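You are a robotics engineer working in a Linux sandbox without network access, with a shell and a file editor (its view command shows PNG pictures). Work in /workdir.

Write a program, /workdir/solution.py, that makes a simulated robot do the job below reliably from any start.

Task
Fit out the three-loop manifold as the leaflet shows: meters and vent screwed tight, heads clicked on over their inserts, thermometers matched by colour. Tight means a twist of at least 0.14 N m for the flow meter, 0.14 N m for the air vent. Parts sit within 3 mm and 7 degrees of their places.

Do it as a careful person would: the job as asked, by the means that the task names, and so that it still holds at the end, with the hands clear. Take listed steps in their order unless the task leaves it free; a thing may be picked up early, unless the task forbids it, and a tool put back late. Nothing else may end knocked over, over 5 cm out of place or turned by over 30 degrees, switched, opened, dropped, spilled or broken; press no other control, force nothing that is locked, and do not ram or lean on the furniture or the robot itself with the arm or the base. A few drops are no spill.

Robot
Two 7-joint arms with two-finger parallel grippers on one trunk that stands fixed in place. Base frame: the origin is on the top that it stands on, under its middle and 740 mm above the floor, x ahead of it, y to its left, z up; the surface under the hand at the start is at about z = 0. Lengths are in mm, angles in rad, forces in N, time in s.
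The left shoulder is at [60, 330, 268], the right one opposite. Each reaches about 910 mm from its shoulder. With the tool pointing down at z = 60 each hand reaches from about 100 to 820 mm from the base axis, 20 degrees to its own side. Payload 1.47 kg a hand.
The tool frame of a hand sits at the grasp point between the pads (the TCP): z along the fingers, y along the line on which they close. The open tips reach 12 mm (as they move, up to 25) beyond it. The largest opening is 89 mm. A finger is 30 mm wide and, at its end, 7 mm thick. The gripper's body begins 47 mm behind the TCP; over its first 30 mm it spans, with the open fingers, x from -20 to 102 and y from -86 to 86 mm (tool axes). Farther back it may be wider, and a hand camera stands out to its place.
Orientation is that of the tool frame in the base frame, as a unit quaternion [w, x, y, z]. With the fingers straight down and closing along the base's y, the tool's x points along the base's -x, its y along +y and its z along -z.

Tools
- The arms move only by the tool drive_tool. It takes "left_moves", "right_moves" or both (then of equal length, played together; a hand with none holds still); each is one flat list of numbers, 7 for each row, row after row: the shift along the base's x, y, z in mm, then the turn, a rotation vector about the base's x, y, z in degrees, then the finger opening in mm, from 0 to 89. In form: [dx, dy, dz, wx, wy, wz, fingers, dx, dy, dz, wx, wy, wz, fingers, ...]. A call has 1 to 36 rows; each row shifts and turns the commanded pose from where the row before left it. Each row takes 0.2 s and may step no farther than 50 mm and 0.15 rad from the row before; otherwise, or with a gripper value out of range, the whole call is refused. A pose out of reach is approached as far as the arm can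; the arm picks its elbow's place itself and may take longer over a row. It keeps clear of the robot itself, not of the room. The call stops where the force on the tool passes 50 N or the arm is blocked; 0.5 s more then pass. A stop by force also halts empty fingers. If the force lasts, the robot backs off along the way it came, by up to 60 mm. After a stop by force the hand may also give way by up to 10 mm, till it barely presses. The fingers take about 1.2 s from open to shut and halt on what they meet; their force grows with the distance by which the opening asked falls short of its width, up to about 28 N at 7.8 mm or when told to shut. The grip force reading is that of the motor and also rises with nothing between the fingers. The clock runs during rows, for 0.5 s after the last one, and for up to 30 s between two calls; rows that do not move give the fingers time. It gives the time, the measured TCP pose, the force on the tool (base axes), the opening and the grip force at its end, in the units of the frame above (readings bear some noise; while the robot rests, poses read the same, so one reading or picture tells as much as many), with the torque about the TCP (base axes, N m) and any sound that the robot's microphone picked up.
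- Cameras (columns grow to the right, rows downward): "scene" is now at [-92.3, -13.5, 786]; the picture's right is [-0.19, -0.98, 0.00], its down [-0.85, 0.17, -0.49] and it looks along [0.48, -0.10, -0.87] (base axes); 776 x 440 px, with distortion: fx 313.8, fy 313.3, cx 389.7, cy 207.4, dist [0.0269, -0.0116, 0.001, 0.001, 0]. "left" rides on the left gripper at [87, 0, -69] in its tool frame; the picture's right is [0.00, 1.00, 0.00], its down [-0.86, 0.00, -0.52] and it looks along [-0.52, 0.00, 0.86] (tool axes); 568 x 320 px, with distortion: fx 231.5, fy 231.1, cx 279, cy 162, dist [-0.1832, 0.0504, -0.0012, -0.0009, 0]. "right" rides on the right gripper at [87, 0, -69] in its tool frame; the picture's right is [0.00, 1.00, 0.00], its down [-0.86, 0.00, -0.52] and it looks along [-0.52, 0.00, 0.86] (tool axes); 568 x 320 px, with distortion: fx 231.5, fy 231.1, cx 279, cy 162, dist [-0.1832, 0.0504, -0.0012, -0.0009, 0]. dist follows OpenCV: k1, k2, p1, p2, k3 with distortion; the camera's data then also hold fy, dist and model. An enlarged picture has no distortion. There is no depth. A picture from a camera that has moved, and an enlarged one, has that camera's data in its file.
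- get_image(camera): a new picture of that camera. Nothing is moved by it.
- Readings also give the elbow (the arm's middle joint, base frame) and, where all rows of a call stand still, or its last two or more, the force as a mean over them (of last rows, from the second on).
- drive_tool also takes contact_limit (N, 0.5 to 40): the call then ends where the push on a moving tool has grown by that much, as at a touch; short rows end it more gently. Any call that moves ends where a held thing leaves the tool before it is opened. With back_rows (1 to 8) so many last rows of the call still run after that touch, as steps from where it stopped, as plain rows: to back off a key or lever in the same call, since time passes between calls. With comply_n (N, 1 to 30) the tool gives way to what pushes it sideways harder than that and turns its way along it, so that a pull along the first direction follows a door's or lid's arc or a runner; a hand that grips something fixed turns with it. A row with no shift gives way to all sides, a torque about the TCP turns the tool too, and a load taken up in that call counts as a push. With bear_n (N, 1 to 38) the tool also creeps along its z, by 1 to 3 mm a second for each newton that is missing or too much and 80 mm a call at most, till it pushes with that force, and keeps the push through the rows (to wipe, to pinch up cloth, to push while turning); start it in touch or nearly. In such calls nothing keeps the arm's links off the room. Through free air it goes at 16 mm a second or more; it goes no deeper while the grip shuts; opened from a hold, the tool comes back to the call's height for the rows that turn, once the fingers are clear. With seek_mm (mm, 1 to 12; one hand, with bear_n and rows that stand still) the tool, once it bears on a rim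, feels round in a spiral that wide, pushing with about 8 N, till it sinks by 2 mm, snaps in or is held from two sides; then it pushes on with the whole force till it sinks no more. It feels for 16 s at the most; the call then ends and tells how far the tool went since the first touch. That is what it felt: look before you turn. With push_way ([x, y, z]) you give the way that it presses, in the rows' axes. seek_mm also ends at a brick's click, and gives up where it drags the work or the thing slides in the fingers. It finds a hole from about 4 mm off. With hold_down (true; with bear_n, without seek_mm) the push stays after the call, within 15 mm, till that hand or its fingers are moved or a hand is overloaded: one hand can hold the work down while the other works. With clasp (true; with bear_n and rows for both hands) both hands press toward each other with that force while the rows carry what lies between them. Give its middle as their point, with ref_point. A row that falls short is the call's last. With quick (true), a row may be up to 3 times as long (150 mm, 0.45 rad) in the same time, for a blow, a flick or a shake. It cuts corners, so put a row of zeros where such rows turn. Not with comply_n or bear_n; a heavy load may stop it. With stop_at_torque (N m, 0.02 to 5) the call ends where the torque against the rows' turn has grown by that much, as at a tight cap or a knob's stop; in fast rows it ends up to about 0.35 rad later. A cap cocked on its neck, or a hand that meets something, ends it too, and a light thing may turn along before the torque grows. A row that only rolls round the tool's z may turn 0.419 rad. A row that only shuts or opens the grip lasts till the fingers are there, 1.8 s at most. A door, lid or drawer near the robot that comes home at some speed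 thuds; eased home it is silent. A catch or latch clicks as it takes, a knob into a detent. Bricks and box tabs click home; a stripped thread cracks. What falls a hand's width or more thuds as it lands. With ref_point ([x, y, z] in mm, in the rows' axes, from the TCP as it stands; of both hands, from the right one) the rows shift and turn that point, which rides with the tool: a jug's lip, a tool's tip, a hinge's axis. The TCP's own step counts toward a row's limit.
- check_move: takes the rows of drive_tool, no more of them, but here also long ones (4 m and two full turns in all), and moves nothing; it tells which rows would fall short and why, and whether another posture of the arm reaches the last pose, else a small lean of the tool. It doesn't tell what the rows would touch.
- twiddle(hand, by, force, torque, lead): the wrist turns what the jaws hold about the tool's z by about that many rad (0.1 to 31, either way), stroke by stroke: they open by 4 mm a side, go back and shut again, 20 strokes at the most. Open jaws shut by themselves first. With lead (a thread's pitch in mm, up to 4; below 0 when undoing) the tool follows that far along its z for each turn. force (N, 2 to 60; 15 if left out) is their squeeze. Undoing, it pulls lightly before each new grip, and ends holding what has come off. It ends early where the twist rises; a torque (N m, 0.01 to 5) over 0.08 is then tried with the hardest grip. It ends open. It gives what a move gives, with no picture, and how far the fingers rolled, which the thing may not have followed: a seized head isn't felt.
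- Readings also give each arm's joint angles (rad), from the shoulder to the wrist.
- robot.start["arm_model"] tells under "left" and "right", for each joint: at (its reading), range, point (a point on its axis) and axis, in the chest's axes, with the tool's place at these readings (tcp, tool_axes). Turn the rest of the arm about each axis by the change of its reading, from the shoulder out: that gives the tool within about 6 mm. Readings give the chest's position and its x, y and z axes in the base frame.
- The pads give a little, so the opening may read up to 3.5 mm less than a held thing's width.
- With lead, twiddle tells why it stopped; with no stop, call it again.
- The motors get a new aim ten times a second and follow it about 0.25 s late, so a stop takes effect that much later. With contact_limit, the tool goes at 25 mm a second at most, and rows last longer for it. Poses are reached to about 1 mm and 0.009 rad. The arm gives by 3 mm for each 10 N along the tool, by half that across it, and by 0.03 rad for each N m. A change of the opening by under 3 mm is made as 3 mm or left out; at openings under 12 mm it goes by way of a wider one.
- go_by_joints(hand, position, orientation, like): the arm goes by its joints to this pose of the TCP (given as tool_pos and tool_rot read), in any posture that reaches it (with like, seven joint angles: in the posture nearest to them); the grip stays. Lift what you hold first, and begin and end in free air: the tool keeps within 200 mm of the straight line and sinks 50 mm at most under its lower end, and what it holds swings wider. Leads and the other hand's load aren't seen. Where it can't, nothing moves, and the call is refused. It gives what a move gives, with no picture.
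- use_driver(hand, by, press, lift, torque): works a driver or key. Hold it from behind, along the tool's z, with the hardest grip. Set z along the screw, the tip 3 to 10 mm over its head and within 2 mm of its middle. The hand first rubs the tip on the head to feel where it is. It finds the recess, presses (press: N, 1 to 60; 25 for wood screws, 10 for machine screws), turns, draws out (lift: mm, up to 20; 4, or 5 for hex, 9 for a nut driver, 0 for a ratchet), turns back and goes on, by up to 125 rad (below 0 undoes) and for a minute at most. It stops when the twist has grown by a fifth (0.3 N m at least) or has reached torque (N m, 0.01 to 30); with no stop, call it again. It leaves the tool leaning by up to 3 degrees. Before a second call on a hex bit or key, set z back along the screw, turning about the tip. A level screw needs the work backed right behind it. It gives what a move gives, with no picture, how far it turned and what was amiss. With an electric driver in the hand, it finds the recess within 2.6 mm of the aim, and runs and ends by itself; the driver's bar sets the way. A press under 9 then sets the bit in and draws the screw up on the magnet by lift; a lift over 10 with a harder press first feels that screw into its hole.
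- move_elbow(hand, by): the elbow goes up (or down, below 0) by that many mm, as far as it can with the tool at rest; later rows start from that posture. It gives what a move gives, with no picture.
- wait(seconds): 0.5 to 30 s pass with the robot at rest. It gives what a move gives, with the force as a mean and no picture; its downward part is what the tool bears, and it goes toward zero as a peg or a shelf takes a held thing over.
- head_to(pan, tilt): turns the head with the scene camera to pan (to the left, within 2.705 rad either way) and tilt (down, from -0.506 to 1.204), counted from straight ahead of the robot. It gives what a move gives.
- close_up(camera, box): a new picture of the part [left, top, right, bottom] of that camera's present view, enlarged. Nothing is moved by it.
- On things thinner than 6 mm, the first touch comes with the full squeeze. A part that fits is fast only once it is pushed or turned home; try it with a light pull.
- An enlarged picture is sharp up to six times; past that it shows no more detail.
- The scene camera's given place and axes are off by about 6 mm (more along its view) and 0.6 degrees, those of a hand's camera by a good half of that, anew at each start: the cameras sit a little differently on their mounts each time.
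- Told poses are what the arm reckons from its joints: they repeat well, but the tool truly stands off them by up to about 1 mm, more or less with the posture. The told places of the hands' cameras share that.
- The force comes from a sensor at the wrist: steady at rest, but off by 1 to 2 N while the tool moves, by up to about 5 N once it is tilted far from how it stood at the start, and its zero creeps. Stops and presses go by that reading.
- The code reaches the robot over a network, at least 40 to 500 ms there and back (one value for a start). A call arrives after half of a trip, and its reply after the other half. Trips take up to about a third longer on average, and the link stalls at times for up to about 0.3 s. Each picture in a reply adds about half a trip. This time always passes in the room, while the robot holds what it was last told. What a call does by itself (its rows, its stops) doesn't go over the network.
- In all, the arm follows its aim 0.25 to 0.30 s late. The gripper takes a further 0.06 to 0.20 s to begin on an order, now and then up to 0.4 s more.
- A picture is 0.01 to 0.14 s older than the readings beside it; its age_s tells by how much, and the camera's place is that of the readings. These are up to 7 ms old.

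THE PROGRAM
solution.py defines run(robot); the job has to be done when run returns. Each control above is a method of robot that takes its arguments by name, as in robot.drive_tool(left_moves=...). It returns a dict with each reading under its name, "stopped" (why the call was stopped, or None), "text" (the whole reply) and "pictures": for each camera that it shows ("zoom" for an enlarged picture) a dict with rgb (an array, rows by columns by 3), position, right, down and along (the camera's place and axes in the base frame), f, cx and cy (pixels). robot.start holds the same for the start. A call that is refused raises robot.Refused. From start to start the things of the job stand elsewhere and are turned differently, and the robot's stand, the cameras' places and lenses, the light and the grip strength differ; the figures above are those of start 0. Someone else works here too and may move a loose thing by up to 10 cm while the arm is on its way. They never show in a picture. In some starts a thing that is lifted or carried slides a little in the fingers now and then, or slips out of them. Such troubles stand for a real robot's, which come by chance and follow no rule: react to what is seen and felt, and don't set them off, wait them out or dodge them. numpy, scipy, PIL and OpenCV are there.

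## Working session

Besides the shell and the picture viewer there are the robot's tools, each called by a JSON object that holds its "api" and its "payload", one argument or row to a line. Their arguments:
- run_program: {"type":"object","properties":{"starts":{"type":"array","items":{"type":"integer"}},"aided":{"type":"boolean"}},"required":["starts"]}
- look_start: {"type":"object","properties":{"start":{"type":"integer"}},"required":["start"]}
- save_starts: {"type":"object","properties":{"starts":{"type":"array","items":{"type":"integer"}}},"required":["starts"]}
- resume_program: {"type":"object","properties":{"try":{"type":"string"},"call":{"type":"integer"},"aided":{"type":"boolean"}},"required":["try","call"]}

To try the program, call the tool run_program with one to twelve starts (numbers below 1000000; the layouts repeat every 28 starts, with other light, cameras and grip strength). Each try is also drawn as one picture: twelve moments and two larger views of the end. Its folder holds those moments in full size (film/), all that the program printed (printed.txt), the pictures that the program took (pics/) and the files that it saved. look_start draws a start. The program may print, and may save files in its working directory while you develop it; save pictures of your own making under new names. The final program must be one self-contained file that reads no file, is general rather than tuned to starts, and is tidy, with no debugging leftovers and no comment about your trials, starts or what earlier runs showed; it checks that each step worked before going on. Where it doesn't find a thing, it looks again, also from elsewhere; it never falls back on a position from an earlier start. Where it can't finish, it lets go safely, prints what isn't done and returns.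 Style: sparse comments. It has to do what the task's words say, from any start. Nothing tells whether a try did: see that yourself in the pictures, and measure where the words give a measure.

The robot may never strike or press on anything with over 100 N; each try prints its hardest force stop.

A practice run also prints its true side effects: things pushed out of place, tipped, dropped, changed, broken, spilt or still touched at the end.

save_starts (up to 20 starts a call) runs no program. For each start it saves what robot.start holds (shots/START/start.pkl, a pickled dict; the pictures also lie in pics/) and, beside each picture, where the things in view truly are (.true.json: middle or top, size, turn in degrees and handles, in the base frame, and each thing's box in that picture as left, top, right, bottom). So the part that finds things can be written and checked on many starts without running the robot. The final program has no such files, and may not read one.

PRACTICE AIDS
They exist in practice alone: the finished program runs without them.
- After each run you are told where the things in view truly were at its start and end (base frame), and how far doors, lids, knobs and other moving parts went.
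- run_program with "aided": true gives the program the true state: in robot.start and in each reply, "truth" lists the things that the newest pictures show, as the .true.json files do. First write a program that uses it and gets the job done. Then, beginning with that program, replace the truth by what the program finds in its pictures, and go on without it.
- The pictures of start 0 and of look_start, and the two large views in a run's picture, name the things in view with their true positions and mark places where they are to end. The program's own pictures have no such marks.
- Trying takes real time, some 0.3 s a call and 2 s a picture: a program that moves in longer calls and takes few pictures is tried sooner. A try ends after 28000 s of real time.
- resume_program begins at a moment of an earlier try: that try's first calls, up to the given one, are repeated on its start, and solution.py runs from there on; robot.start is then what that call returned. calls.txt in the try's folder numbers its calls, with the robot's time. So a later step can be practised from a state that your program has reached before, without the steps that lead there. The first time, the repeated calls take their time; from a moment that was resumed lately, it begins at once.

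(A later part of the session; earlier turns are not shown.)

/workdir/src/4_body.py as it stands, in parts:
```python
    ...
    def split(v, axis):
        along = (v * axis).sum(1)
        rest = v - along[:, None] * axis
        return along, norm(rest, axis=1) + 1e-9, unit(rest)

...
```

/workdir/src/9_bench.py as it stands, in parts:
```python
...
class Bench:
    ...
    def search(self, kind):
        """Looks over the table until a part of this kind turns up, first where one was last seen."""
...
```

```bash
cd /workdir && cat dev/harness.py dev/logs.py dev/ed.py dev/sum.py
```

```text
# ---- dev harness
import pickle as _pk, time as _tm, traceback as _tb, os as _os
_LOG = open('log.txt', 'w'); _S = dict(truth=[], pic=0, n=0, link=None); _os.makedirs('dump', exist_ok=True)
def L(*a):
    t = _S['link'].state['t'] if _S['link'] else 0
    print(f"{t:6.1f} #{_S['n']}", *a, file=_LOG, flush=True)
def _r(v, d=1): return np.round(np.asarray(v, float), d).tolist()
def _sh(s): return (s.centre, s.R, s.half, s.is_round)
def _vw(v): return dict(camera=v.camera, told=v.told, f=v.f, centre=v.centre, jpg=cv2.imencode('.png', v.raw)[1], eye=v.eye, R=v.R, gain=v.gain_, blinds=[_sh(s) for s in v.blinds], truth=v.truth_)
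def _pt(p): return (p.kind.name, p.p, p.axis, p.score, p.at_rest, p.sightings)
def _dump(tag, **k):
    name = f"{tag}_{_S['n']}_{len(_os.listdir('dump'))}"; _pk.dump(k, open(f'dump/{name}.pkl', 'wb')); return name
def _true(name, c, truth=None):
    T = [t for t in (truth or _S['truth']) if t['name'] == name]
    if not T: return 'T?'
    t = min(T, key=lambda t: norm(np.subtract(t['centre'], c)))
    return f"err {_r(c - np.array(t['centre']))} Ttilt {t['tilt']}"
def _ps(p, truth=None): return f"{p.kind.name} {_r(p.middle, 0)} tilt {np.degrees(angle_of(p.axis, Z)):.0f} sc {p.score:.2f} n{p.sightings} rest{int(p.at_rest)} {_true(p.kind.name, p.middle, truth)}"
_call = Link.call
def _c(self, name, **k):
    _S['link'] = self
    q0 = k.get('like') and self.state[k['hand'] + '_joint angles']; t0 = self.state['t']
    try: r = _call(self, name, **k)
    except Trouble as e: L('  REFUSED', k.get('hand'), str(e)[-45:], 'from', q0 and _r(q0, 3), 'to', q0 and _r(k['like'], 3)); raise
    if q0:
        q1 = r[k['hand'] + '_joint angles']; odd = np.abs(np.subtract(q1, k['like'])).max() > 0.6
        if odd or r['stopped']: L('    go_by', 'ODD' * int(odd), k['hand'][0], r[k['hand'] + '_tool_pos'], 'from', _r(q0, 3), 'to', _r(k['like'], 3), _r(q1, 2) if odd else '', f"dt {r['t'] - t0:.1f} dq {np.abs(np.subtract(q1, q0)).max():.1f}", r['stopped'] or '')
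    _S['n'] += 1
    if r.get('truth') and r.get('pictures'): _S['truth'] = r['truth']
    h = k.get('hand') or ('left' if 'left_moves' in k else 'right' if 'right_moves' in k else None)
    ex = [l[:110] for l in r['text'].split('\n') if l.startswith(('stopped', 'heard', 'fingers rolled', 'strokes')) or 'went since' in l]
    if name == 'check_move':
        if 'every row' not in r['text']: L('  check', r['text'][:300])
    elif h and not q0 and (ex or not _S.get('quiet')):
        mv = k.get(h + '_moves'); d = _r(np.reshape(mv, (-1, 7)).sum(0)[:6]) if mv else ''
        L('   ', name[:5], h[0], d, {a: b for a, b in k.items() if a not in ('hand', 'position', 'orientation', 'like') and 'moves' not in a} or '', '->', r[h + '_tool_pos'], 'gap', r[h + '_finger_gap'], 'F', r[h + '_ft_force'], ex or '')
    return r
Link.call = _c
_bal = View.balance
def _b(self, gain): self.gain_ = np.array(gain); self.truth_ = getattr(self, 'truth_', _S['truth']); _bal(self, gain)
View.balance = _b
_fp = find_parts
def find_parts(views, known, supports, dice, near=None):
    t0 = _tm.process_time(); out = _fp(views, known, supports, dice, near); truth = [t for v in views for t in v.truth_]
    L('FIND', len(views), near and _r(near[0], 0), f'{_tm.process_time() - t0:.1f}s', _dump('find', views=[_vw(v) for v in views], known=[_sh(s) for s in known], supports=[_sh(s) for s in supports], near=near, out=[_pt(p) for p in out]))
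    for p in out: L('      ', _ps(p, truth))
    return out
_fh = find_holder
def find_holder(half, views, known, before=None):
    s, h = _fh(half, views, known, before); L('HOLDER', _r(half), f'{s:.2f}', _r(h.centre), f'{np.degrees(rotvec(h.R)[2]):.0f}', _true('valve holder' if half[0] > 50 else 'meter holder', h.centre, [t for v in views for t in v.truth_])); return s, h
_fm = fit_manifold
def fit_manifold(views, p, R):
    o = _fm(views, p, R); L('MANIFOLD', len(views), _r(p), _r(o[0]), _r(np.degrees(rotvec(o[1])[2])), {h: _r(m * (1, 1, 1, 57, 57, 57), 2) for h, m in o[2].items()}); return o
_fo = fit_hold
def fit_hold(hold, view, p, R):
    global fit_edges
    fe = fit_edges; fits = []
    def spy(*a, **k): f = fe(*a, **k); fits.append(f); return f
    fit_edges = spy
    try: new = _fo(hold, view, p, R)
    finally: fit_edges = fe
    m = lambda h: h.part_at(p, R)[0] + h.part_at(p, R)[1][:, 2] * h.kind.body.length / 2
    L('HOLD', hold.kind.name, 'sup', _r([f.support for f in fits], 2), 'n', fits[0].count, 'dfoot', _r(new.part_at(p, R)[0] - hold.part_at(p, R)[0]), 'dang', _r(np.degrees(angle_of(new.R[2], hold.R[2]))), 'before', _true(hold.kind.name, m(hold)), 'after', _true(hold.kind.name, m(new)), 'tilt', _r(np.degrees(angle_of(new.part_at(p, R)[1][:, 2], Z))),
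      _dump('hold', view=_vw(view), p=p, R=R, hold=(hold.kind.name, hold.p, hold.R, hold.width), new=(new.p, new.R)))
    return new
def _wrap(cls, name, show):
    f = getattr(cls, name)
    def g(self, *a, **k):
        L(name.upper(), show(self, *a, **k))
        try: out = f(self, *a, **k)
        except Trouble as e: L('!!', name, e); raise
        if isinstance(out, float): L('  =', name, round(out, 1))
        return out
    setattr(cls, name, g)
_tl = lambda R: f"tilt {np.degrees(np.arccos(-R[2, 2])):.0f}"
_wrap(Fitter, 'take', lambda s, part, g: f"{_ps(part)} arm {g.arm.hand} cost {g.cost:.1f} w {g.hold.width} firm {g.hold.is_firm} open {g.opening} at {_r(g.stand.p)} {_tl(g.stand.R)} set {_r(g.setting.p)} {_tl(g.setting.R)}")
_wrap(Fitter, 'fetch', lambda s, port, n: f"{port.kind.name} {n}")
_wrap(Fitter, 'set_in', lambda s, arm, port, st: _r(port.mouth))
_wrap(Fitter, 'put_down', lambda s, *a: '')
_wrap(Fitter, 'unblock', lambda s, *a: '')
_wrap(Fitter, 'let_go', lambda s, arm: f"foot {_r(s.held_part(arm).p)}")
_wrap(Fitter, 'enter', lambda s, arm, port: _r(port.mouth))
_wrap(Arm, 'hover', lambda s, st: f"{s.hand} {_r(st.p, 0)} {_tl(st.R)}")
_wrap(Fitter, 'fasten', lambda s, port: port.kind.name)
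_wrap(Fitter, 'feel', lambda s, arm, port, t: _tl(arm.pose[1]))
_wrap(Fitter, 'recover', lambda s: '')
_wrap(Bench, 'search', lambda s, kind: kind.name)
_pr = Arm.press
def _p(self, force, depth):
    _S['quiet'] = True; tr = []; dr = self.drive; p0, f0 = self.pose[0], self.force
    def spy(*a, **k): r = dr(*a, **k); tr.append((self.pose[0] - p0, self.force - f0, self.gap)); return r
    self.drive = spy
    try: out = _pr(self, force, depth)
    finally: del self.drive; _S['quiet'] = False
    if tr: L('PRESS', self.hand[0], force, _r(depth), 'snap' * out, 'Fz', [int(f[2]) for _, f, _ in tr], 'lat', _r(max(norm(f[:2]) for _, f, _ in tr)), 'drift', _r(max(norm(p[:2]) for p, _, _ in tr)), 'sunk', _r(-tr[-1][0][2]), 'gap', tr[-1][2])
    return out
Arm.press = _p
_pl = Fitter.plan
def _pn(self, part, holds, goals_for):
    t0 = _tm.process_time(); g = _pl(self, part, holds, goals_for); b = _S['bench'] = self.bench
    L('PLAN', part.kind.name, len(holds), f'cost {g.cost:.1f} {_tm.process_time() - t0:.1f}s', _dump('plan', part=_pt(part), parts=[_pt(p) for p in b.parts], ports=[(p.kind.name, p.mouth, p.part and _pt(p.part), p.is_done) for p in b.ports], manifold=[_sh(s) for s in b.manifold], clutter=[_sh(s) for s in b.clutter], holders=[_sh(s) for s in b.holders], overview=_vw(b.overview), state={k: v for k, v in b.link.state.items() if k.startswith(('left_', 'right_'))}) if g.cost > 4 else '')
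    return g
Fitter.plan = _pn
_tr = Arm.travel
def _t(self, goal):
    t0 = _S['link'].state['t'] if _S['link'] else 0; _S['quiet'] = True
    try: _tr(self, goal)
    except Trouble as e: L('!! travel', self.hand, e, 'from', _r(self.joints, 3), 'to', _r(goal, 3), _r(link_frames(self.hand, goal)[7][0], 0)); raise
    finally: _S['quiet'] = False
    d = np.abs(self.joints - goal).max()
    L('    TRAVEL', 'ODD' * int(d > .4), self.hand[0], _r(self.pose[0], 0), f"dev {d:.2f} dt {_S['link'].state['t'] - t0:.1f}", *((_r(goal, 2), _r(self.joints, 2)) if d > .2 else ()))
Arm.travel = _t
_rf = refine
def refine(part, views, blinds):
    out = _rf(part, views, blinds)
    import sys
    if sys._getframe(1).f_code.co_name != 'identify':
        L('LAST', _ps(out), 'shift', _r(out.middle - part.middle), _dump('last', views=[_vw(v) for v in views], part=_pt(part), out=_pt(out), blinds=[_sh(s) for s in blinds]))
    return out
_run = run
def run(robot):
    t0 = _tm.time()
    try: _run(robot)
    except Exception: L(_tb.format_exc()); print(_tb.format_exc()[-900:])
    b = _S.get('bench')
    if b and b.ports:
        _S['link'].call('get_image', camera='scene'); bad = []
        for port in b.ports:
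            c = port.foot(port.kind.seat) + Z * port.kind.body.length / 2
            T = [t for t in _S['truth'] if t['name'] == port.kind.name and norm(c - t['centre']) < 30]
            L('END', port.kind.name, [(_r(t['centre'] - c), t['tilt']) for t in T])
            if T and (norm(T[0]['centre'] - c) > 2 or T[0]['tilt'] > 3): bad.append((port.kind.name, _r(T[0]['centre'] - c), T[0]['tilt']))
        if bad: print('OFF', bad)
    print(f"sim {_S['link'].state['t']:.0f} real {_tm.time() - t0:.0f} cpu {_tm.process_time():.0f}")
import sys; sys.path.insert(0,'/workdir/dev')
from util import *
exec(load_src('9'))
NAMES={k.name:k for k in KINDS}
def mkview(d):
    p,R=d['told']; v=View(dict(position=p,right=R[:,0],down=R[:,1],along=R[:,2],f=d['f'],cx=d['centre'][0],cy=d['centre'][1],rgb=cv2.imdecode(d['jpg'],1)),d['camera'],d['gain'],np.zeros(6),[Shape(*s) for s in d['blinds']])
    v.eye,v.R,v.truth=d['eye'],d['R'],d['truth']; return v
def dump(run,name):
    return pickle.load(open(glob.glob(f'/workdir/runs/{run}/dump/{name}*.pkl')[0],'rb'))
def mkpart(t): return Part(NAMES[t[0]],*t[1:])
class FakeRobot:
    def __init__(s,state): s.start=state
def mkfitter(d):
    f=Fitter(FakeRobot(d['state'])); b=f.bench
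    b.manifold,b.clutter,b.holders=([Shape(*s) for s in d[k]] for k in ('manifold','clutter','holders'))
    b.parts=[mkpart(t) for t in d['parts']]; b.overview=mkview(d['overview'])
    b.ports=[Port(NAMES[n],m,p and mkpart(p),done) for n,m,p,done in d['ports']]
    return f,min(b.parts,key=lambda p:norm(p.p-d['part'][1]))
def rep(a,b):
    global s
    assert s.count(a)==1,(s.count(a),a); s=s.replace(a,b)
def cut(a,b,new):
    global s
    i=s.index(a); j=s.index(b,i); s=s[:i]+new+s[j:]
def op(n):
    global s,f
    f='/workdir/src/'+n+'.py' if '/' not in n else n; s=open(f).read()
def cl(): open(f,'w').write(s)
import sys,glob,re
for d in sorted(glob.glob(f'/workdir/runs/{sys.argv[1]}_*'),key=lambda d:int(d.split('start')[1])):
    if len(sys.argv)>2 and d.split('start')[1] not in sys.argv[2:]: continue
    T=open(d+'/log.txt').read().split('\n'); out=[]; last=None
    for n,l in enumerate(T,1):
        m=re.match(r' *([\d.]+) #(\d+) +(.*)',l)
        if not m: continue
        b=m[3]
        k=None
        if b.startswith('!!') and b.split()[1] in('fetch','fasten','put_down'): k=b[3:70]
        elif b.startswith(('SEARCH','UNBLOCK')): k=b[:22]
        elif 'passed its' in b: k='FORCE '+b[:60]
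        elif 'left the tool' in b: k='SLIP'
        elif 'heard' in b and 'snap' not in b: k=re.search(r"heard[^']*",b)[0]
        elif 'seek_mm' in b: k='SEEK'
        elif 'go_by' in b: k='GOBY'
        elif b.startswith('HOLD ') and 'dfoot [0.0, 0.0, 0.0]' not in b: k='SLID '+re.search(r'dfoot .*? dang [\d.]+',b)[0]
        if k and k!=last: out.append(f'{n}:{k}')
        if k: last=k
    c=lambda w: sum(w in l for l in T)
    print(d.split('/')[-1],f"take {c(' TAKE ')} put {c('PUT_DOWN')} noway {c('!! travel')}",' | '.join(out)[:int(1500 if len(sys.argv)>2 else 600)])
```

```bash
cd /workdir && sed -n 355,400p runs/025_start6/log.txt | cut -c1-260; echo ....; sed -n 400,487p runs/025_start6/log.txt | grep -v "TRAVEL" | cut -c1-230 | tail -45
```

```text
1085.0 #421     drive r [-0.5, 0.3, -3.9, -0.1, -0.2, 0.0]  -> [197.0, -176.5, 135.1] gap 22.4 F [-0.4, 0.6, -1.4] 
1088.9 #422     drive r [0.0, 0.0, -28.5, 0.0, 0.0, 0.0] {'contact_limit': 3} -> [197.3, -176.1, 108.5] gap 22.4 F [0.2, 0.6, -1.3] ['stopped in row 16 (right hand): the force on the tool changed by as much as was asked; the commanded pose now ']
1090.4 #423     drive r [0.0, 0.0, -9.0, 0.0, 0.0, 0.0] {'contact_limit': 7, 'comply_n': 1.5} -> [197.4, -176.5, 107.2] gap 22.4 F [0.7, 0.5, -1.9] ['stopped in row 4 (right hand): the force on the tool changed by as much as was asked; the commanded pose now l
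1098.4 #431 PRESS r 22 7.9  Fz [4, 8, 10, 13, 14, 17, 22, 1] lat 4.5 drift 0.2 sunk 4.5 gap 22.4
1098.4 #431 LET_GO foot [194.7, -179.2, 67.9]
1099.8 #432     drive r [0.0, 0.0, 0.0, 0.0, 0.0, 0.0]  -> [197.4, -176.4, 102.6] gap 31.6 F [0.2, 0.4, -1.1] 
1103.5 #433     drive r [-0.1, 0.1, 76.2, 0.0, 0.0, 0.0] {'contact_limit': 15} -> [197.1, -176.6, 179.6] gap 31.6 F [0.3, 0.6, -1.2] 
1103.5 #433 FASTEN valve insert
1103.5 #433 HOVER right [195.0, -179.0, 116.0] tilt 0
1108.2 #436     TRAVEL  r [195.0, -179.0, 186.0] dev 0.02 dt 4.7
1109.9 #438     drive r [0.0, 0.0, 0.0, 0.0, 0.0, 0.0]  -> [194.9, -179.5, 186.2] gap 7.2 F [-0.1, 0.1, -0.5] 
1109.9 #438 FEEL tilt 0
1112.6 #439     drive r [-0.3, 0.0, -48.0, -0.1, -0.0, -0.0] {'contact_limit': 4} -> [194.0, -179.9, 138.1] gap 7.2 F [0.0, 0.3, -0.9] 
1116.3 #440     drive r [0.6, 0.4, -27.9, 0.0, 0.0, 0.0] {'contact_limit': 2.5} -> [194.5, -179.6, 119.1] gap 7.2 F [-0.2, 0.3, -0.2] ['stopped in row 15 (right hand): the force on the tool changed by as much as was asked; the commanded pose now ']
1116.3 #440   = feel 2.9
1127.3 #451 PRESS r 34 5.9  Fz [4, 8, 13, 16, 20, 19, 24, 27, 30, 35, 0] lat 4.6 drift 1.0 sunk 3.1 gap 7.2
1127.3 #451 FEEL tilt 0
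1128.7 #452     drive r [0.0, 0.0, 22.2, 0.0, 0.0, 0.0]  -> [193.9, -179.6, 137.8] gap 7.2 F [-0.2, 0.3, -0.5] 
1129.6 #453     drive r [0.7, 0.1, 0.4, 0.2, 0.0, 0.1] {'contact_limit': 4} -> [195.0, -179.4, 138.7] gap 7.2 F [-0.2, 0.3, -0.9] 
1133.7 #454     drive r [-0.4, -0.1, -28.5, 0.0, 0.0, 0.0] {'contact_limit': 2.5} -> [194.8, -179.2, 116.1] gap 7.2 F [-0.1, 0.0, 0.7] ['stopped in row 17 (right hand): the force on the tool changed by as much as was asked; the commanded pose now ']
1133.7 #454   = feel -0.1
1137.3 #455     drive r [0.1, -0.3, 70.1, 0.0, 0.0, 0.0] {'contact_limit': 15} -> [194.8, -179.3, 186.8] gap 7.2 F [0.1, 0.6, -0.9] 
1137.3 #455 FETCH valve insert 0
1148.9 #460     TRAVEL  r [40.0, -730.0, 359.0] dev 0.05 dt 11.6
1160.4 #465     TRAVEL  l [236.0, -7.0, 212.0] dev 0.01 dt 11.5
1164.2 #468     TRAVEL  l [196.0, -24.0, 202.0] dev 0.13 dt 3.8
1164.2 #469 FIND 2 [209.0, 8.0, 15.0] 0.2s find_469_33
1164.2 #469        valve insert [209.0, 8.0, 15.0] tilt 0 sc 0.50 n2 rest1 err [1.0, 0.2, -0.0] Ttilt 0
1164.2 #469 PLAN valve insert 488 cost 0.8 4.2s 
1164.2 #469 TAKE valve insert [209.0, 8.0, 15.0] tilt 0 sc 0.50 n2 rest1 err [1.0, 0.2, -0.0] Ttilt 0 arm right cost 0.8 w 23.2 firm True open 37.2 at [208.9, 12.4, 34.3] tilt 15 set [198.7, -243.4, 109.4] tilt 15
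1164.2 #469 HOVER right [209.0, 12.0, 34.0] tilt 15
1181.0 #474     TRAVEL  l [40.0, 730.0, 358.0] dev 0.04 dt 16.8
1192.7 #480     TRAVEL  r [209.0, 13.0, 113.0] dev 0.10 dt 11.7
1194.2 #482     drive r [0.0, 0.0, 0.0, 0.0, 0.0, 0.0]  -> [209.0, 12.5, 112.9] gap 37.2 F [0.3, 0.5, -0.4] 
1194.2 #483 LAST valve insert [209.0, 8.0, 15.0] tilt 0 sc 0.69 n0 rest1 err [0.8, 0.2, -0.0] Ttilt 0 shift [-0.2, 0.1, -0.0] last_483_34
1195.5 #484     drive r [-0.2, -0.1, 0.2, 0.0, 0.3, -0.0]  -> [209.2, 12.5, 112.9] gap 37.2 F [0.3, 0.3, -0.4] 
1201.7 #485     drive r [-0.4, -0.2, -78.6, 0.0, 0.0, 0.0] {'contact_limit': 4} -> [209.4, 12.2, 34.6] gap 37.2 F [0.3, 0.4, -0.5] 
1203.2 #486     drive r [0.0, 0.0, 0.0, 0.0, 0.0, 0.0]  -> [209.4, 12.1, 34.4] gap 0.0 F [0.1, 0.4, -0.4] 
1204.8 #487     drive r [0.0, 0.0, 0.0, 0.0, 0.0, 0.0]  -> [209.4, 12.1, 34.4] gap 36.8 F [0.1, 0.3, -0.4] 
1204.8 #487 !! take the fingers shut to 0 mm, not on the part as planned
1204.8 #487 !! fetch the fingers shut to 0 mm, not on the part as planned
1204.8 #487 RECOVER 
1208.6 #488     drive r [0.3, 0.0, 78.5, 0.0, 0.0, 0.0] {'contact_limit': 15} -> [208.7, 12.1, 113.6] gap 36.8 F [-0.3, 0.2, -0.3] 
1208.6 #488 FETCH valve insert 1
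1223.0 #494     TRAVEL  r [40.0, -730.0, 358.0] dev 0.04 dt 14.4
1231.0 #498     TRAVEL  l [333.0, 146.0, 211.0] dev 0.16 dt 8.0
....
1311.5 #544 FEEL tilt 32
1314.2 #545     drive r [-0.7, -0.2, -48.4, 0.2, -0.2, -0.0] {'contact_limit': 4} -> [194.4, -244.7, 142.2] gap 8.8 F [0.2, 0.8, -1.6] 
1317.5 #546     drive r [0.6, 0.3, -27.8, 0.0, 0.0, 0.0] {'contact_limit': 2.5} -> [194.9, -244.1, 125.5] gap 8.8 F [0.0, 1.0, -0.8] ['stopped in row 13 (right hand): the force on the tool changed by as much as was asked; the comm
1317.5 #546   = feel 5.1
1325.3 #554 PRESS r 34 8.1  Fz [6, 10, 13, 16, 22, 29, 35, 0] lat 4.3 drift 2.7 sunk 1.7 gap 8.8
1325.3 #554 FEEL tilt 32
1326.7 #555     drive r [0.0, 0.0, 18.6, 0.0, 0.0, 0.0]  -> [197.2, -243.6, 142.7] gap 8.8 F [0.1, 0.9, -1.7] 
1327.6 #556     drive r [-2.2, -0.8, -0.3, -0.3, -0.1, 0.0] {'contact_limit': 4} -> [195.2, -244.3, 142.4] gap 8.8 F [0.1, 0.6, -1.9] 
1331.1 #557     drive r [-0.2, -0.1, -28.0, 0.0, 0.0, 0.0] {'contact_limit': 2.5} -> [195.2, -244.2, 124.3] gap 8.8 F [-0.1, 0.5, -0.9] ['stopped in row 14 (right hand): the force on the tool changed by as much as was asked; the c
1331.1 #557   = feel 3.9
1342.0 #568 PRESS r 43 6.9  Fz [5, 12, 18, 23, 26, 24, 30, 35, 40, 46, 0] lat 5.3 drift 3.1 sunk 4.1 gap 8.8
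1342.0 #568 FEEL tilt 32
1343.4 #569     drive r [0.0, 0.0, 22.2, 0.0, 0.0, 0.0]  -> [191.8, -245.0, 141.9] gap 8.8 F [0.0, 0.7, -1.9] 
1344.3 #570     drive r [3.2, 0.6, 0.5, 0.1, 0.3, 0.0] {'contact_limit': 4} -> [195.8, -244.7, 142.2] gap 8.8 F [-0.2, 1.3, -1.8] 
1348.4 #571     drive r [-0.8, 0.3, -27.8, 0.0, 0.0, 0.0] {'contact_limit': 2.5} -> [195.9, -244.4, 120.3] gap 8.8 F [-0.3, 0.7, -1.2] ['stopped in row 17 (right hand): the force on the tool changed by as much as was asked; the co
1348.4 #571   = feel -0.1
1351.9 #572     drive r [-0.0, 0.0, 70.5, 0.0, 0.0, 0.0] {'contact_limit': 15} -> [195.5, -244.9, 191.1] gap 8.8 F [0.1, 0.8, -2.0] 
1351.9 #572 FETCH valve insert 0
1376.5 #586 FIND 2 [209.0, 8.0, 15.0] 0.2s find_586_39
1376.5 #586        valve insert [139.0, 79.0, 12.0] tilt 90 sc 0.50 n2 rest1 err [-0.3, 0.3, -0.4] Ttilt 90
1381.8 #592 HOLDER [60.0, 85.0, 12.0] 0.08 [240.8, 149.9, 12.0] -90 err [0.8, -0.1, 0.0] Ttilt 0
1381.8 #592 FIND 2 [139.0, 79.0, 12.0] 0.5s find_592_40
1381.8 #592        blue thermometer [191.0, 180.0, 22.0] tilt 0 sc 0.71 n1 rest1 err [0.9, -0.1, -0.0] Ttilt 0
1381.8 #592        valve insert [140.0, 79.0, 12.0] tilt 90 sc 0.45 n2 rest1 err [0.5, -0.1, -0.4] Ttilt 90
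1381.8 #592 PLAN valve insert 488 cost inf 0.0s plan_592_41
1381.8 #592 PLAN valve insert 1324 cost 1.9 0.6s 
1381.8 #592 TAKE valve insert [140.0, 79.0, 12.0] tilt 90 sc 0.45 n2 rest1 err [0.5, -0.1, -0.4] Ttilt 90 arm left cost 1.9 w 32 firm False open 46.0 at [135.5, 78.6, 33.1] tilt 0 set [346.8, 402.5, 33.1] tilt 0
1381.8 #592 HOVER left [135.0, 79.0, 33.0] tilt 0
1393.4 #597     drive l [0.0, 0.0, 0.0, 0.0, 0.0, 0.0]  -> [135.0, 79.2, 109.2] gap 46.0 F [1.1, -0.5, -0.5] 
1393.4 #598 LAST valve insert [138.0, 79.0, 12.0] tilt 90 sc 0.57 n0 rest1 err [-0.6, -0.4, -0.4] Ttilt 90 shift [-1.1, -0.3, -0.0] last_598_42
1394.7 #599     drive l [0.4, -0.4, 0.4, 0.1, -0.0, 0.0]  -> [135.8, 78.1, 110.3] gap 46.0 F [0.6, 0.0, -0.8] 
1400.8 #600     drive l [-0.3, 0.5, -77.2, 0.0, 0.0, 0.0] {'contact_limit': 4} -> [135.4, 78.9, 32.0] gap 46.0 F [0.6, -0.7, -0.5] 
1402.3 #601     drive l [0.0, 0.0, 0.0, 0.0, 0.0, 0.0]  -> [135.4, 78.5, 32.0] gap 30.8 F [0.4, -0.7, -0.1] 
1406.2 #602     drive l [-0.1, 0.3, 77.4, 0.0, 0.0, 0.0] {'contact_limit': 15} -> [135.2, 78.4, 109.7] gap 30.8 F [0.6, 0.0, -1.3] 
1406.2 #602 PUT_DOWN 
1406.2 #602 HOVER left [347.0, 403.0, 33.0] tilt 0
1418.8 #609     drive l [0.3, 0.8, -69.8, 0.0, 0.1, 0.2] {'contact_limit': 5} -> [346.7, 403.3, 54.8] gap 30.8 F [0.5, -0.1, -1.2] 
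1423.0 #610     drive l [0.1, -0.8, -41.7, 0.0, 0.0, 0.0] {'contact_limit': 3} -> [347.0, 403.3, 24.9] gap 30.8 F [0.4, -0.1, 0.3] ['stopped in row 18 (left hand): the force on the tool changed by as much as was asked; the command
1423.0 #610 LET_GO foot [350.3, 415.7, 4.5]
1424.2 #611     drive l [0.0, 0.0, 0.0, 0.0, 0.0, 0.0]  -> [347.0, 403.3, 24.8] gap 39.6 F [0.5, -0.2, -0.2] ['heard: thud']
1428.9 #612     drive l [0.1, 0.1, 100.1, 0.0, 0.0, 0.0] {'contact_limit': 15} -> [347.2, 402.6, 124.9] gap 39.6 F [0.9, 0.1, -0.5] ['heard: thud']
1428.9 #612 FETCH valve insert 1
1432.7 #615     drive l [0.0, 0.0, 0.0, 0.0, 0.0, 0.0]  -> [314.8, 416.6, 200.5] gap 88.8 F [0.9, -0.4, -0.7] 
1435.6 #619 FIND 2 [350.0, 401.0, 5.0] 0.0s find_619_43
1435.6 #619 SEARCH valve insert
```

```bash
cd /workdir && sed -n 400,415p runs/025_start6/log.txt | grep -v TRAVEL | cut -c1-230; echo; for d in runs/025_start* runs/024_start*; do python3 - $d <<'E'
import sys,re
T=open(sys.argv[1]+'/log.txt').read().split('\n')
for n,l in enumerate(T):
    if ' PUT_DOWN' in l:
        take=[x for x in T[:n] if ' TAKE ' in x][-1]
        m=re.search(r'TAKE (.*?) \[.*?tilt (\d+).*? w ([\d.]+) firm (\w+).* at (\[.*?\]) tilt (\d+) set (\[.*?\]) tilt (\d+)',take)
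        nxt=T[n:n+25]; k=[i for i,x in enumerate(nxt) if 'LET_GO' in x]
        if not k: print(sys.argv[1][5:],n,m.groups(),'no let go'); continue
        k=k[0]; hov=[x for x in nxt[:k] if 'HOVER' in x]
        s=re.search(r'-> (\[.*?\]) gap ([\d.]+)',nxt[k-1])
        print(sys.argv[1][5:],n,m[1],'t',m[2],'w',m[3],m[4],'hover',hov and hov[-1].split('HOVER')[1],'stop',s and s.groups(),'thud' in ''.join(nxt[k:k+3]))
E
done
```

```text
1234.5 #503 HOLDER [60.0, 85.0, 12.0] 0.37 [240.5, 149.7, 12.0] -90 err [0.5, -0.3, 0.0] Ttilt 0
1234.5 #503 FIND 2 [345.0, 110.0, 15.0] 0.4s find_503_35
1234.5 #503        red thermometer [270.0, 180.0, 22.0] tilt 0 sc 0.68 n2 rest1 err [0.4, -0.0, 0.0] Ttilt 0
1234.5 #503        valve insert [346.0, 109.0, 15.0] tilt 0 sc 0.59 n2 rest1 err [0.5, -0.1, 0.0] Ttilt 0
1234.5 #503 PLAN valve insert 488 cost 0.8 1.8s 
1234.5 #503 TAKE valve insert [346.0, 109.0, 15.0] tilt 0 sc 0.59 n2 rest1 err [0.5, -0.1, 0.0] Ttilt 0 arm right cost 0.8 w 23.2 firm True open 37.2 at [354.0, 109.4, 33.2] tilt 15 set [198.9, -237.1, 108.2] tilt 15
1234.5 #503 HOVER right [354.0, 109.0, 33.0] tilt 15
1264.6 #516 LAST valve insert [345.0, 110.0, 15.0] tilt 0 sc 0.66 n0 rest1 err [0.2, 0.6, -0.0] Ttilt 0 shift [-0.3, 0.7, -0.0] last_516_36
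1266.1 #517     drive r [0.0, -0.0, -0.6, 0.1, -0.1, -0.1]  -> [353.6, 109.7, 112.9] gap 36.8 F [0.0, 0.3, -1.2] 
1272.3 #518     drive r [0.3, 0.2, -79.7, 0.0, 0.0, 0.0] {'contact_limit': 4} -> [353.7, 109.4, 31.3] gap 36.8 F [0.2, 0.7, -1.2] 
1273.7 #519     drive r [0.0, 0.0, 0.0, 0.0, 0.0, 0.0]  -> [353.8, 109.5, 31.5] gap 22.8 F [0.1, 0.6, -0.8] 
1277.7 #520     drive r [-0.0, 0.0, 82.2, 0.0, 0.0, 0.0] {'contact_limit': 15} -> [353.8, 109.8, 113.6] gap 22.8 F [-0.1, 0.5, -1.6] 

025_start2 109 flow meter t 89 w 28 True hover  right [339.0, -461.0, 38.0] tilt 30 stop ('[338.2, -461.1, 39.9]', '27.5') False
025_start2 236 air vent t 90 w 32 True hover  right [388.0, -150.0, 32.0] tilt 0 stop ('[387.8, -149.2, 31.7]', '31.6') False
025_start2 497 actuator head t 90 w 40 True hover  right [350.0, -434.0, 36.0] tilt 30 stop ('[350.3, -435.2, 36.4]', '40.0') False
025_start21 169 flow meter t 89 w 28 True hover  right [108.0, 75.0, 34.0] tilt 0 stop ('[108.3, 74.9, 32.0]', '27.2') False
025_start21 345 valve insert t 90 w 30 False hover  left [378.0, 378.0, 33.0] tilt 0 stop ('[378.3, 378.1, 31.5]', '29.5') False
025_start23 73 flow meter t 90 w 64 False hover  right [108.0, 126.0, 34.0] tilt 0 stop ('[107.7, 127.6, 35.4]', '63.4') False
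025_start23 152 flow meter t 90 w 64 False hover  left [93.0, 655.0, 31.0] tilt 0 stop ('[94.0, 655.1, 30.7]', '63.4') False
025_start3 62 flow meter t 90 w 62 False hover  right [413.0, -450.0, 27.0] tilt 0 stop ('[413.9, -450.5, 33.9]', '62.0') False
025_start3 139 flow meter t 90 w 62 False hover  right [413.0, -450.0, 31.0] tilt 0 stop ('[414.4, -450.0, 31.6]', '62.0') False
025_start3 216 flow meter t 100 w 62 False hover  right [108.0, -642.0, 34.0] tilt 0 stop ('[107.9, -641.7, 36.2]', '62.0') False
025_start3 572 ('actuator head', '90', '40', 'True', '[295.4, -643.8, 32.7]', '45', '[197.3, -232.9, 117.6]', '45') no let go
025_start3 591 actuator head t 90 w 40 True hover  right [92.0, -658.0, 46.0] tilt 45 stop ('[92.6, -658.1, 46.5]', '39.8') False
025_start3 636 actuator head t 1 w 40 True hover  right [429.0, -454.0, 46.0] tilt 15 stop ('[429.4, -454.2, 62.2]', '39.4') False
025_start4 112 flow meter t 90 w 62 False hover  right [254.0, -625.0, 31.0] tilt 0 stop ('[253.9, -625.5, 33.1]', '61.9') False
025_start4 189 flow meter t 90 w 64 False hover  right [199.0, -646.0, 27.0] tilt 0 stop ('[199.3, -646.6, 27.6]', '62.8') False
025_start4 752 actuator head t 90 w 40 True hover  right [112.0, -638.0, 35.0] tilt 0 stop ('[112.7, -638.5, 34.5]', '39.6') False
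025_start5 88 flow meter t 90 w 28 True hover  right [437.0, -437.0, 33.0] tilt 15 stop ('[437.2, -437.2, 31.7]', '28.0') False
025_start5 166 flow meter t 90 w 62 False hover  right [417.0, -433.0, 31.0] tilt 0 stop ('[418.0, -434.1, 35.5]', '62.1') False
025_start6 63 flow meter t 90 w 28 True hover  right [400.0, -35.0, 36.0] tilt 30 stop ('[399.7, -35.7, 36.5]', '27.6') False
025_start6 142 flow meter t 90 w 14 True hover  right [390.0, 35.0, 35.0] tilt 15 stop ('[390.8, 34.5, 34.5]', '14.8') False
025_start6 271 air vent t 90 w 60 False hover  right [426.0, -471.0, 30.0] tilt 0 stop ('[426.1, -470.3, 28.4]', '60.1') False
025_start6 473 valve insert t 90 w 32 False hover  left [347.0, 403.0, 33.0] tilt 0 stop ('[347.0, 403.3, 24.9]', '30.8') True
025_start7 113 flow meter t 90 w 28 True hover  right [400.0, -91.0, 35.0] tilt 15 stop ('[400.6, -90.8, 34.8]', '27.5') False
025_start7 239 air vent t 90 w 60 False hover  right [406.0, 56.0, 34.0] tilt 0 stop ('[405.6, 55.6, 33.3]', '60.2') False
025_start9 112 flow meter t 99 w 28 True hover  right [91.0, -641.0, 34.0] tilt 0 stop ('[90.9, -641.2, 33.3]', '28.1') False
025_start9 254 air vent t 89 w 52 False hover [] stop ('[290.6, -246.3, 69.8]', '50.9') False
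025_start9 257 air vent t 89 w 52 False hover [] stop ('[290.6, -246.3, 69.8]', '50.9') False
025_start9 260 air vent t 89 w 52 False hover [] stop ('[290.6, -246.3, 69.8]', '50.9') False
024_start0 110 flow meter t 90 w 64 False hover  right [104.0, -649.0, 31.0] tilt 0 stop ('[104.5, -649.2, 31.1]', '63.3') False
024_start0 133 flow meter t 90 w 28 True hover  right [100.0, -667.0, 30.0] tilt 0 stop ('[99.6, -667.6, 29.3]', '27.8') False
024_start0 256 air vent t 89 w 60 False hover  right [104.0, -649.0, 30.0] tilt 0 stop ('[103.9, -649.6, 31.4]', '59.9') False
024_start0 279 air vent t 90 w 32 True hover  right [100.0, -650.0, 32.0] tilt 0 stop ('[100.5, -650.5, 31.6]', '31.1') False
024_start0 303 air vent t 90 w 32 True hover  right [100.0, -650.0, 32.0] tilt 0 stop ('[100.6, -650.0, 31.5]', '31.1') False
024_start0 327 air vent t 90 w 32 True hover  right [100.0, -650.0, 32.0] tilt 0 stop ('[100.9, -650.2, 31.7]', '31.1') False
024_start0 351 air vent t 89 w 32 True hover  right [100.0, -650.0, 32.0] tilt 0 stop ('[100.7, -650.8, 32.1]', '31.1') False
024_start0 375 air vent t 89 w 32 True hover  right [100.0, -650.0, 32.0] tilt 0 stop ('[99.2, -650.0, 31.8]', '31.1') False
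024_start1 60 flow meter t 90 w 28 True hover  left [125.0, -62.0, 30.0] tilt 0 stop ('[124.3, -63.5, 28.6]', '27.3') False
024_start1 135 flow meter t 90 w 64 False hover  left [92.0, -122.0, 27.0] tilt 0 stop ('[92.5, -122.6, 27.7]', '62.4') False
024_start22 173 flow meter t 90 w 64 False hover  left [108.0, -101.0, 27.0] tilt 0 stop ('[108.4, -101.7, 26.9]', '62.3') False
024_start5 61 flow meter t 90 w 28 True hover  right [443.0, -425.0, 33.0] tilt 15 stop ('[442.7, -424.7, 34.1]', '28.0') False
024_start5 86 flow meter t 90 w 28 True hover  right [438.0, -425.0, 30.0] tilt 0 stop ('[438.2, -425.4, 31.1]', '28.0') False
024_start5 112 flow meter t 90 w 28 True hover  right [438.0, -425.0, 30.0] tilt 0 stop ('[437.4, -425.1, 29.5]', '27.2') False
024_start5 137 flow meter t 90 w 28 True hover  right [438.0, -425.0, 30.0] tilt 0 stop ('[438.5, -424.8, 31.4]', '27.2') False
024_start5 162 flow meter t 90 w 28 True hover  right [438.0, -425.0, 30.0] tilt 0 stop ('[438.4, -425.0, 30.0]', '27.2') False
024_start5 283 ('flow meter', '90', '62', 'False', '[195.9, -438.4, 35.0]', '30', '[213.0, -600.0, 31.4]', '0') no let go
024_start5 327 flow meter t 100 w 28 True hover  right [231.0, -611.0, 30.0] tilt 15 stop ('[231.0, -611.8, 29.4]', '27.2') False
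024_start5 352 flow meter t 90 w 28 True hover  right [231.0, -611.0, 30.0] tilt 0 stop ('[231.3, -612.0, 29.5]', '27.2') False
024_start5 377 flow meter t 90 w 28 True hover  right [231.0, -611.0, 30.0] tilt 0 stop ('[232.2, -611.7, 30.9]', '27.2') False
024_start5 402 flow meter t 90 w 28 True hover  right [231.0, -611.0, 30.0] tilt 0 stop ('[230.9, -610.9, 28.9]', '27.2') False
024_start5 427 flow meter t 90 w 28 True hover  right [231.0, -611.0, 30.0] tilt 0 stop ('[231.5, -610.7, 28.9]', '27.2') False
024_start5 452 flow meter t 90 w 28 True hover  right [231.0, -611.0, 30.0] tilt 0 stop ('[232.3, -611.4, 28.8]', '27.2') False
024_start5 477 flow meter t 90 w 28 True hover  right [231.0, -611.0, 30.0] tilt 0 stop ('[231.2, -611.3, 29.2]', '27.2') False
024_start5 502 flow meter t 90 w 28 True hover  right [231.0, -611.0, 30.0] tilt 0 stop ('[231.6, -611.4, 31.1]', '27.2') False
024_start5 527 flow meter t 90 w 28 True hover  right [231.0, -611.0, 30.0] tilt 0 stop ('[232.1, -612.0, 28.8]', '27.2') False
024_start5 552 flow meter t 90 w 28 True hover  right [231.0, -611.0, 30.0] tilt 0 stop ('[232.2, -611.5, 28.7]', '27.2') False
024_start5 577 flow meter t 90 w 28 True hover  right [231.0, -611.0, 30.0] tilt 0 stop ('[231.3, -611.3, 28.8]', '27.2') False
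024_start5 602 ('flow meter', '90', '28', 'True', '[230.9, -611.7, 29.7]', '0', '[231.2, -610.8, 29.7]', '0') no let go
024_start5 633 flow meter t 100 w 28 True hover  right [229.0, -607.0, 32.0] tilt 15 stop ('[230.2, -606.8, 32.8]', '27.5') False
```

```bash
cd /workdir && sed -n 325,343p runs/025_start3/log.txt | grep -v TRAVEL | cut -c1-250; sed -n 343,362p runs/025_start3/log.txt | grep -v TRAVEL | cut -c1-250; echo; sed -n 370,402p runs/025_start23/log.txt | grep -v TRAVEL | cut -c1-250
```

```text
1026.5 #348 FETCH valve insert 0
1047.5 #360 HOLDER [60.0, 85.0, 12.0] 0.28 [180.6, 113.3, 12.0] 85 err [-0.4, 0.3, 0.0] Ttilt 0
1047.5 #360 FIND 2 [305.0, 42.0, 15.0] 0.2s find_360_28
1047.5 #360        valve insert [304.0, 42.0, 15.0] tilt 0 sc 0.63 n2 rest1 err [-0.5, -0.2, -0.0] Ttilt 0
1047.5 #360 PLAN valve insert 488 cost 0.4 0.6s 
1047.5 #360 TAKE valve insert [304.0, 42.0, 15.0] tilt 0 sc 0.63 n2 rest1 err [-0.5, -0.2, -0.0] Ttilt 0 arm left cost 0.4 w 23.2 firm True open 37.2 at [304.5, 41.9, 34.9] tilt 0 set [194.2, -179.7, 109.9] tilt 0
1047.5 #360 HOVER left [305.0, 42.0, 35.0] tilt 0
1057.2 #365     drive l [0.0, 0.0, 0.0, 0.0, 0.0, 0.0]  -> [304.9, 41.4, 110.2] gap 36.7 F [0.6, 0.8, 0.2] 
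1057.2 #366 LAST valve insert [304.0, 41.0, 15.0] tilt 0 sc 0.53 n0 rest1 err [-0.7, -0.6, -0.0] Ttilt 0 shift [-0.2, -0.5, -0.0] last_366_29
1059.0 #367     drive l [-0.3, 0.5, -0.3, 0.0, 0.1, -0.2]  -> [304.0, 42.3, 110.1] gap 36.7 F [0.6, 1.0, 0.2] 
1065.1 #368     drive l [0.6, -0.4, -75.2, 0.0, 0.0, 0.0] {'contact_limit': 4} -> [304.7, 43.0, 34.4] gap 36.7 F [0.5, 1.0, 0.1] 
1066.9 #369     drive l [0.0, 0.0, 0.0, 0.0, 0.0, 0.0]  -> [304.7, 42.8, 34.6] gap 0.0 F [0.5, 1.0, 0.0] 
1068.6 #370     drive l [0.0, 0.0, 0.0, 0.0, 0.0, 0.0]  -> [304.7, 42.8, 34.6] gap 36.7 F [0.5, 1.1, 0.0] 
1068.6 #370 !! take the fingers shut to 0 mm, not on the part as planned
1068.6 #370 !! fetch the fingers shut to 0 mm, not on the part as planned
1068.6 #370 !! fetch the fingers shut to 0 mm, not on the part as planned
1068.6 #370 RECOVER 
1072.6 #371     drive l [0.3, -0.2, 75.5, 0.0, 0.0, 0.0] {'contact_limit': 15} -> [304.1, 41.9, 109.7] gap 36.7 F [0.5, 1.0, 0.0] 
1072.6 #371 FETCH valve insert 1
1078.2 #374     drive l [0.0, 0.0, 0.0, 0.0, 0.0, 0.0]  -> [265.8, 47.4, 211.1] gap 88.9 F [0.4, 0.7, 0.3] 
1081.0 #378 HOLDER [60.0, 85.0, 12.0] 0.30 [180.7, 113.5, 12.0] 85 err [-0.3, 0.5, 0.0] Ttilt 0
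1081.0 #378 FIND 2 [304.0, 42.0, 15.0] 0.2s find_378_30
1081.0 #378        valve insert [356.0, 118.0, 12.0] tilt 90 sc 0.51 n2 rest1 err [-0.1, 0.2, -0.4] Ttilt 90
1087.3 #384 FIND 2 [356.0, 118.0, 12.0] 0.4s find_384_31
1087.3 #384        red thermometer [304.0, 161.0, 20.0] tilt 90 sc 0.54 n2 rest1 err [-0.5, -0.6, -0.0] Ttilt 90
1087.3 #384        valve insert [356.0, 118.0, 12.0] tilt 90 sc 0.52 n2 rest1 err [-0.4, 0.2, -0.4] Ttilt 90
1087.3 #384 PLAN valve insert 488 cost 2.2 0.7s 
1087.3 #384 TAKE valve insert [356.0, 118.0, 12.0] tilt 90 sc 0.52 n2 rest1 err [-0.4, 0.2, -0.4] Ttilt 90 arm right cost 2.2 w 23.2 firm True open 37.2 at [348.4, 106.4, 34.2] tilt 45 set [182.9, -160.2, 103.8] tilt 45
1087.3 #384 HOVER right [348.0, 106.0, 34.0] tilt 45

1203.3 #457        valve insert [305.0, 428.0, 15.0] tilt 0 sc 0.61 n2 rest1 err [0.6, 0.1, 0.0] Ttilt 0
1203.3 #457        valve insert [259.0, 413.0, 15.0] tilt 0 sc 0.61 n2 rest1 err [0.4, 0.3, 0.0] Ttilt 0
1203.3 #457 PLAN valve insert 488 cost 0.8 1.5s 
1203.3 #457 TAKE valve insert [259.0, 413.0, 15.0] tilt 0 sc 0.61 n2 rest1 err [0.4, 0.3, 0.0] Ttilt 0 arm left cost 0.8 w 23.2 firm True open 37.2 at [259.3, 413.1, 35.5] tilt 15 set [244.0, 105.5, 110.5] tilt 15
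1203.3 #457 HOVER left [259.0, 413.0, 36.0] tilt 15
1213.6 #461     drive l [0.0, 0.0, 0.0, 0.0, 0.0, 0.0]  -> [259.4, 413.5, 113.8] gap 37.3 F [-0.3, -0.4, 0.2] 
1213.6 #462 LAST valve insert [259.0, 413.0, 15.0] tilt 0 sc 0.44 n0 rest1 err [0.1, -0.3, -0.0] Ttilt 0 shift [-0.3, -0.6, -0.0] last_462_31
1215.2 #463     drive l [-0.1, -0.4, -0.7, 0.1, 0.4, -0.0]  -> [259.6, 413.4, 112.7] gap 37.3 F [-0.3, -0.5, 0.4] 
1221.3 #464     drive l [-0.3, -0.3, -77.2, 0.0, 0.0, 0.0] {'contact_limit': 4} -> [259.3, 413.4, 34.6] gap 37.3 F [0.0, -0.6, 0.4] 
1223.2 #465     drive l [0.0, 0.0, 0.0, 0.0, 0.0, 0.0]  -> [259.2, 413.4, 34.6] gap 0.0 F [0.0, -0.5, 0.4] 
1224.9 #466     drive l [0.0, 0.0, 0.0, 0.0, 0.0, 0.0]  -> [259.2, 413.4, 34.6] gap 37.0 F [-0.1, -0.5, 0.4] 
1224.9 #466 !! take the fingers shut to 0 mm, not on the part as planned
1224.9 #466 !! fetch the fingers shut to 0 mm, not on the part as planned
1224.9 #466 RECOVER 
1228.8 #467     drive l [0.2, -0.1, 78.7, 0.0, 0.0, 0.0] {'contact_limit': 15} -> [259.0, 412.8, 113.1] gap 37.0 F [0.0, -0.5, 0.2] 
1228.8 #467 FETCH valve insert 1
1234.6 #471     drive l [0.0, 0.0, 0.0, 0.0, 0.0, 0.0]  -> [296.6, 390.3, 211.0] gap 88.8 F [0.2, 0.4, 0.1] 
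1237.3 #475 HOLDER [60.0, 85.0, 12.0] 0.50 [290.9, 499.9, 12.0] -90 err [0.9, -0.1, 0.0] Ttilt 0
1237.3 #475 FIND 2 [305.0, 428.0, 15.0] 0.3s find_475_32
1237.3 #475        valve insert [304.0, 428.0, 15.0] tilt 0 sc 0.60 n2 rest1 err [0.5, -0.2, 0.0] Ttilt 0
1237.3 #475        valve insert [210.0, 407.0, 9.0] tilt 89 sc 0.45 n2 rest0 err [0.3, -0.5, -2.5] Ttilt 90
1237.3 #475 PLAN valve insert 488 cost 1.2 0.3s 
1237.3 #475 TAKE valve insert [304.0, 428.0, 15.0] tilt 0 sc 0.60 n2 rest1 err [0.5, -0.2, 0.0] Ttilt 0 arm left cost 1.2 w 23.2 firm True open 32.2 at [305.2, 418.8, 34.9] tilt 0 set [235.2, 107.6, 109.9] tilt 0
1237.3 #475 HOVER left [305.0, 419.0, 35.0] tilt 0
1242.4 #479     drive l [0.0, 0.0, 0.0, 0.0, 0.0, 0.0]  -> [305.0, 418.4, 109.9] gap 32.3 F [0.0, 0.0, 0.1] 
1242.4 #480 LAST valve insert [305.0, 428.0, 15.0] tilt 0 sc 0.56 n0 rest1 err [0.8, -0.1, -0.0] Ttilt 0 shift [0.3, 0.1, -0.0] last_480_33
1243.9 #481     drive l [0.6, 0.4, 0.0, -0.1, 0.1, 0.2]  -> [306.1, 418.4, 109.6] gap 32.3 F [0.0, 0.1, 0.2] 
1249.7 #482     drive l [-0.6, 0.4, -74.7, 0.0, 0.0, 0.0] {'contact_limit': 4} -> [305.8, 418.7, 35.1] gap 32.3 F [0.0, 0.3, 0.1] 
1251.1 #483     drive l [0.0, 0.0, 0.0, 0.0, 0.0, 0.0]  -> [305.8, 418.7, 35.2] gap 22.8 F [0.1, 0.3, 0.5] 
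```

```bash
cd /workdir && ls runs/025_start3 runs/025_start3/film; cat runs/025_start3/printed.txt | head -30; grep -n "^ *36[6-9]\|^ *37[0-1]" runs/025_start3/calls.txt | cut -c1-300
```

```text
runs/025_start3:
calls.txt
dump
film
film.png
log.txt
pics
printed.txt
solution.py

runs/025_start3/film:
00_0s.png
01_53s.png
02_96s.png
03_163s.png
04_266s.png
05_473s.png
06_851s.png
07_1132s.png
08_1394s.png
09_1716s.png
10_2006s.png
11_2247s.png
valve insert: the fingers shut to 0 mm, not on the part as planned
actuator head: it cannot be brought to its place as it is held
actuator head: it does not go into the port
The manifold is fitted out.
sim 2246 real 2371 cpu 71
366:366 1057.6 s close_up
367:367 1059.0 s drive_tool
368:368 1065.1 s drive_tool
369:369 1066.9 s drive_tool
370:370 1068.6 s drive_tool
371:371 1072.6 s drive_tool
```

```bash
cd /workdir && cat > solution.py <<'E'
import numpy as np
def run(robot):
    def show(tag):
        r = robot.get_image(camera='left')
        T = [(t['centre'], t['tilt']) for t in r.get('truth', []) if t['name'] == 'valve insert']
        print(tag, T)
    def go(rows, **k):
        r = robot.drive_tool(left_moves=rows, **k)
        print(r['t'], r['left_tool_pos'], r['left_finger_gap'], r['left_ft_force'], r['stopped'], [l for l in r['text'].split('\n') if 'heard' in l])
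    show('top')
    go([0.6/26, -0.4/26, -75.2/26, 0, 0, 0, 37.2] * 26, contact_limit=4); show('down')
    go([0, 0, 0, 0, 0, 0, 0]); show('shut')
E
```

```text
(no output)
```

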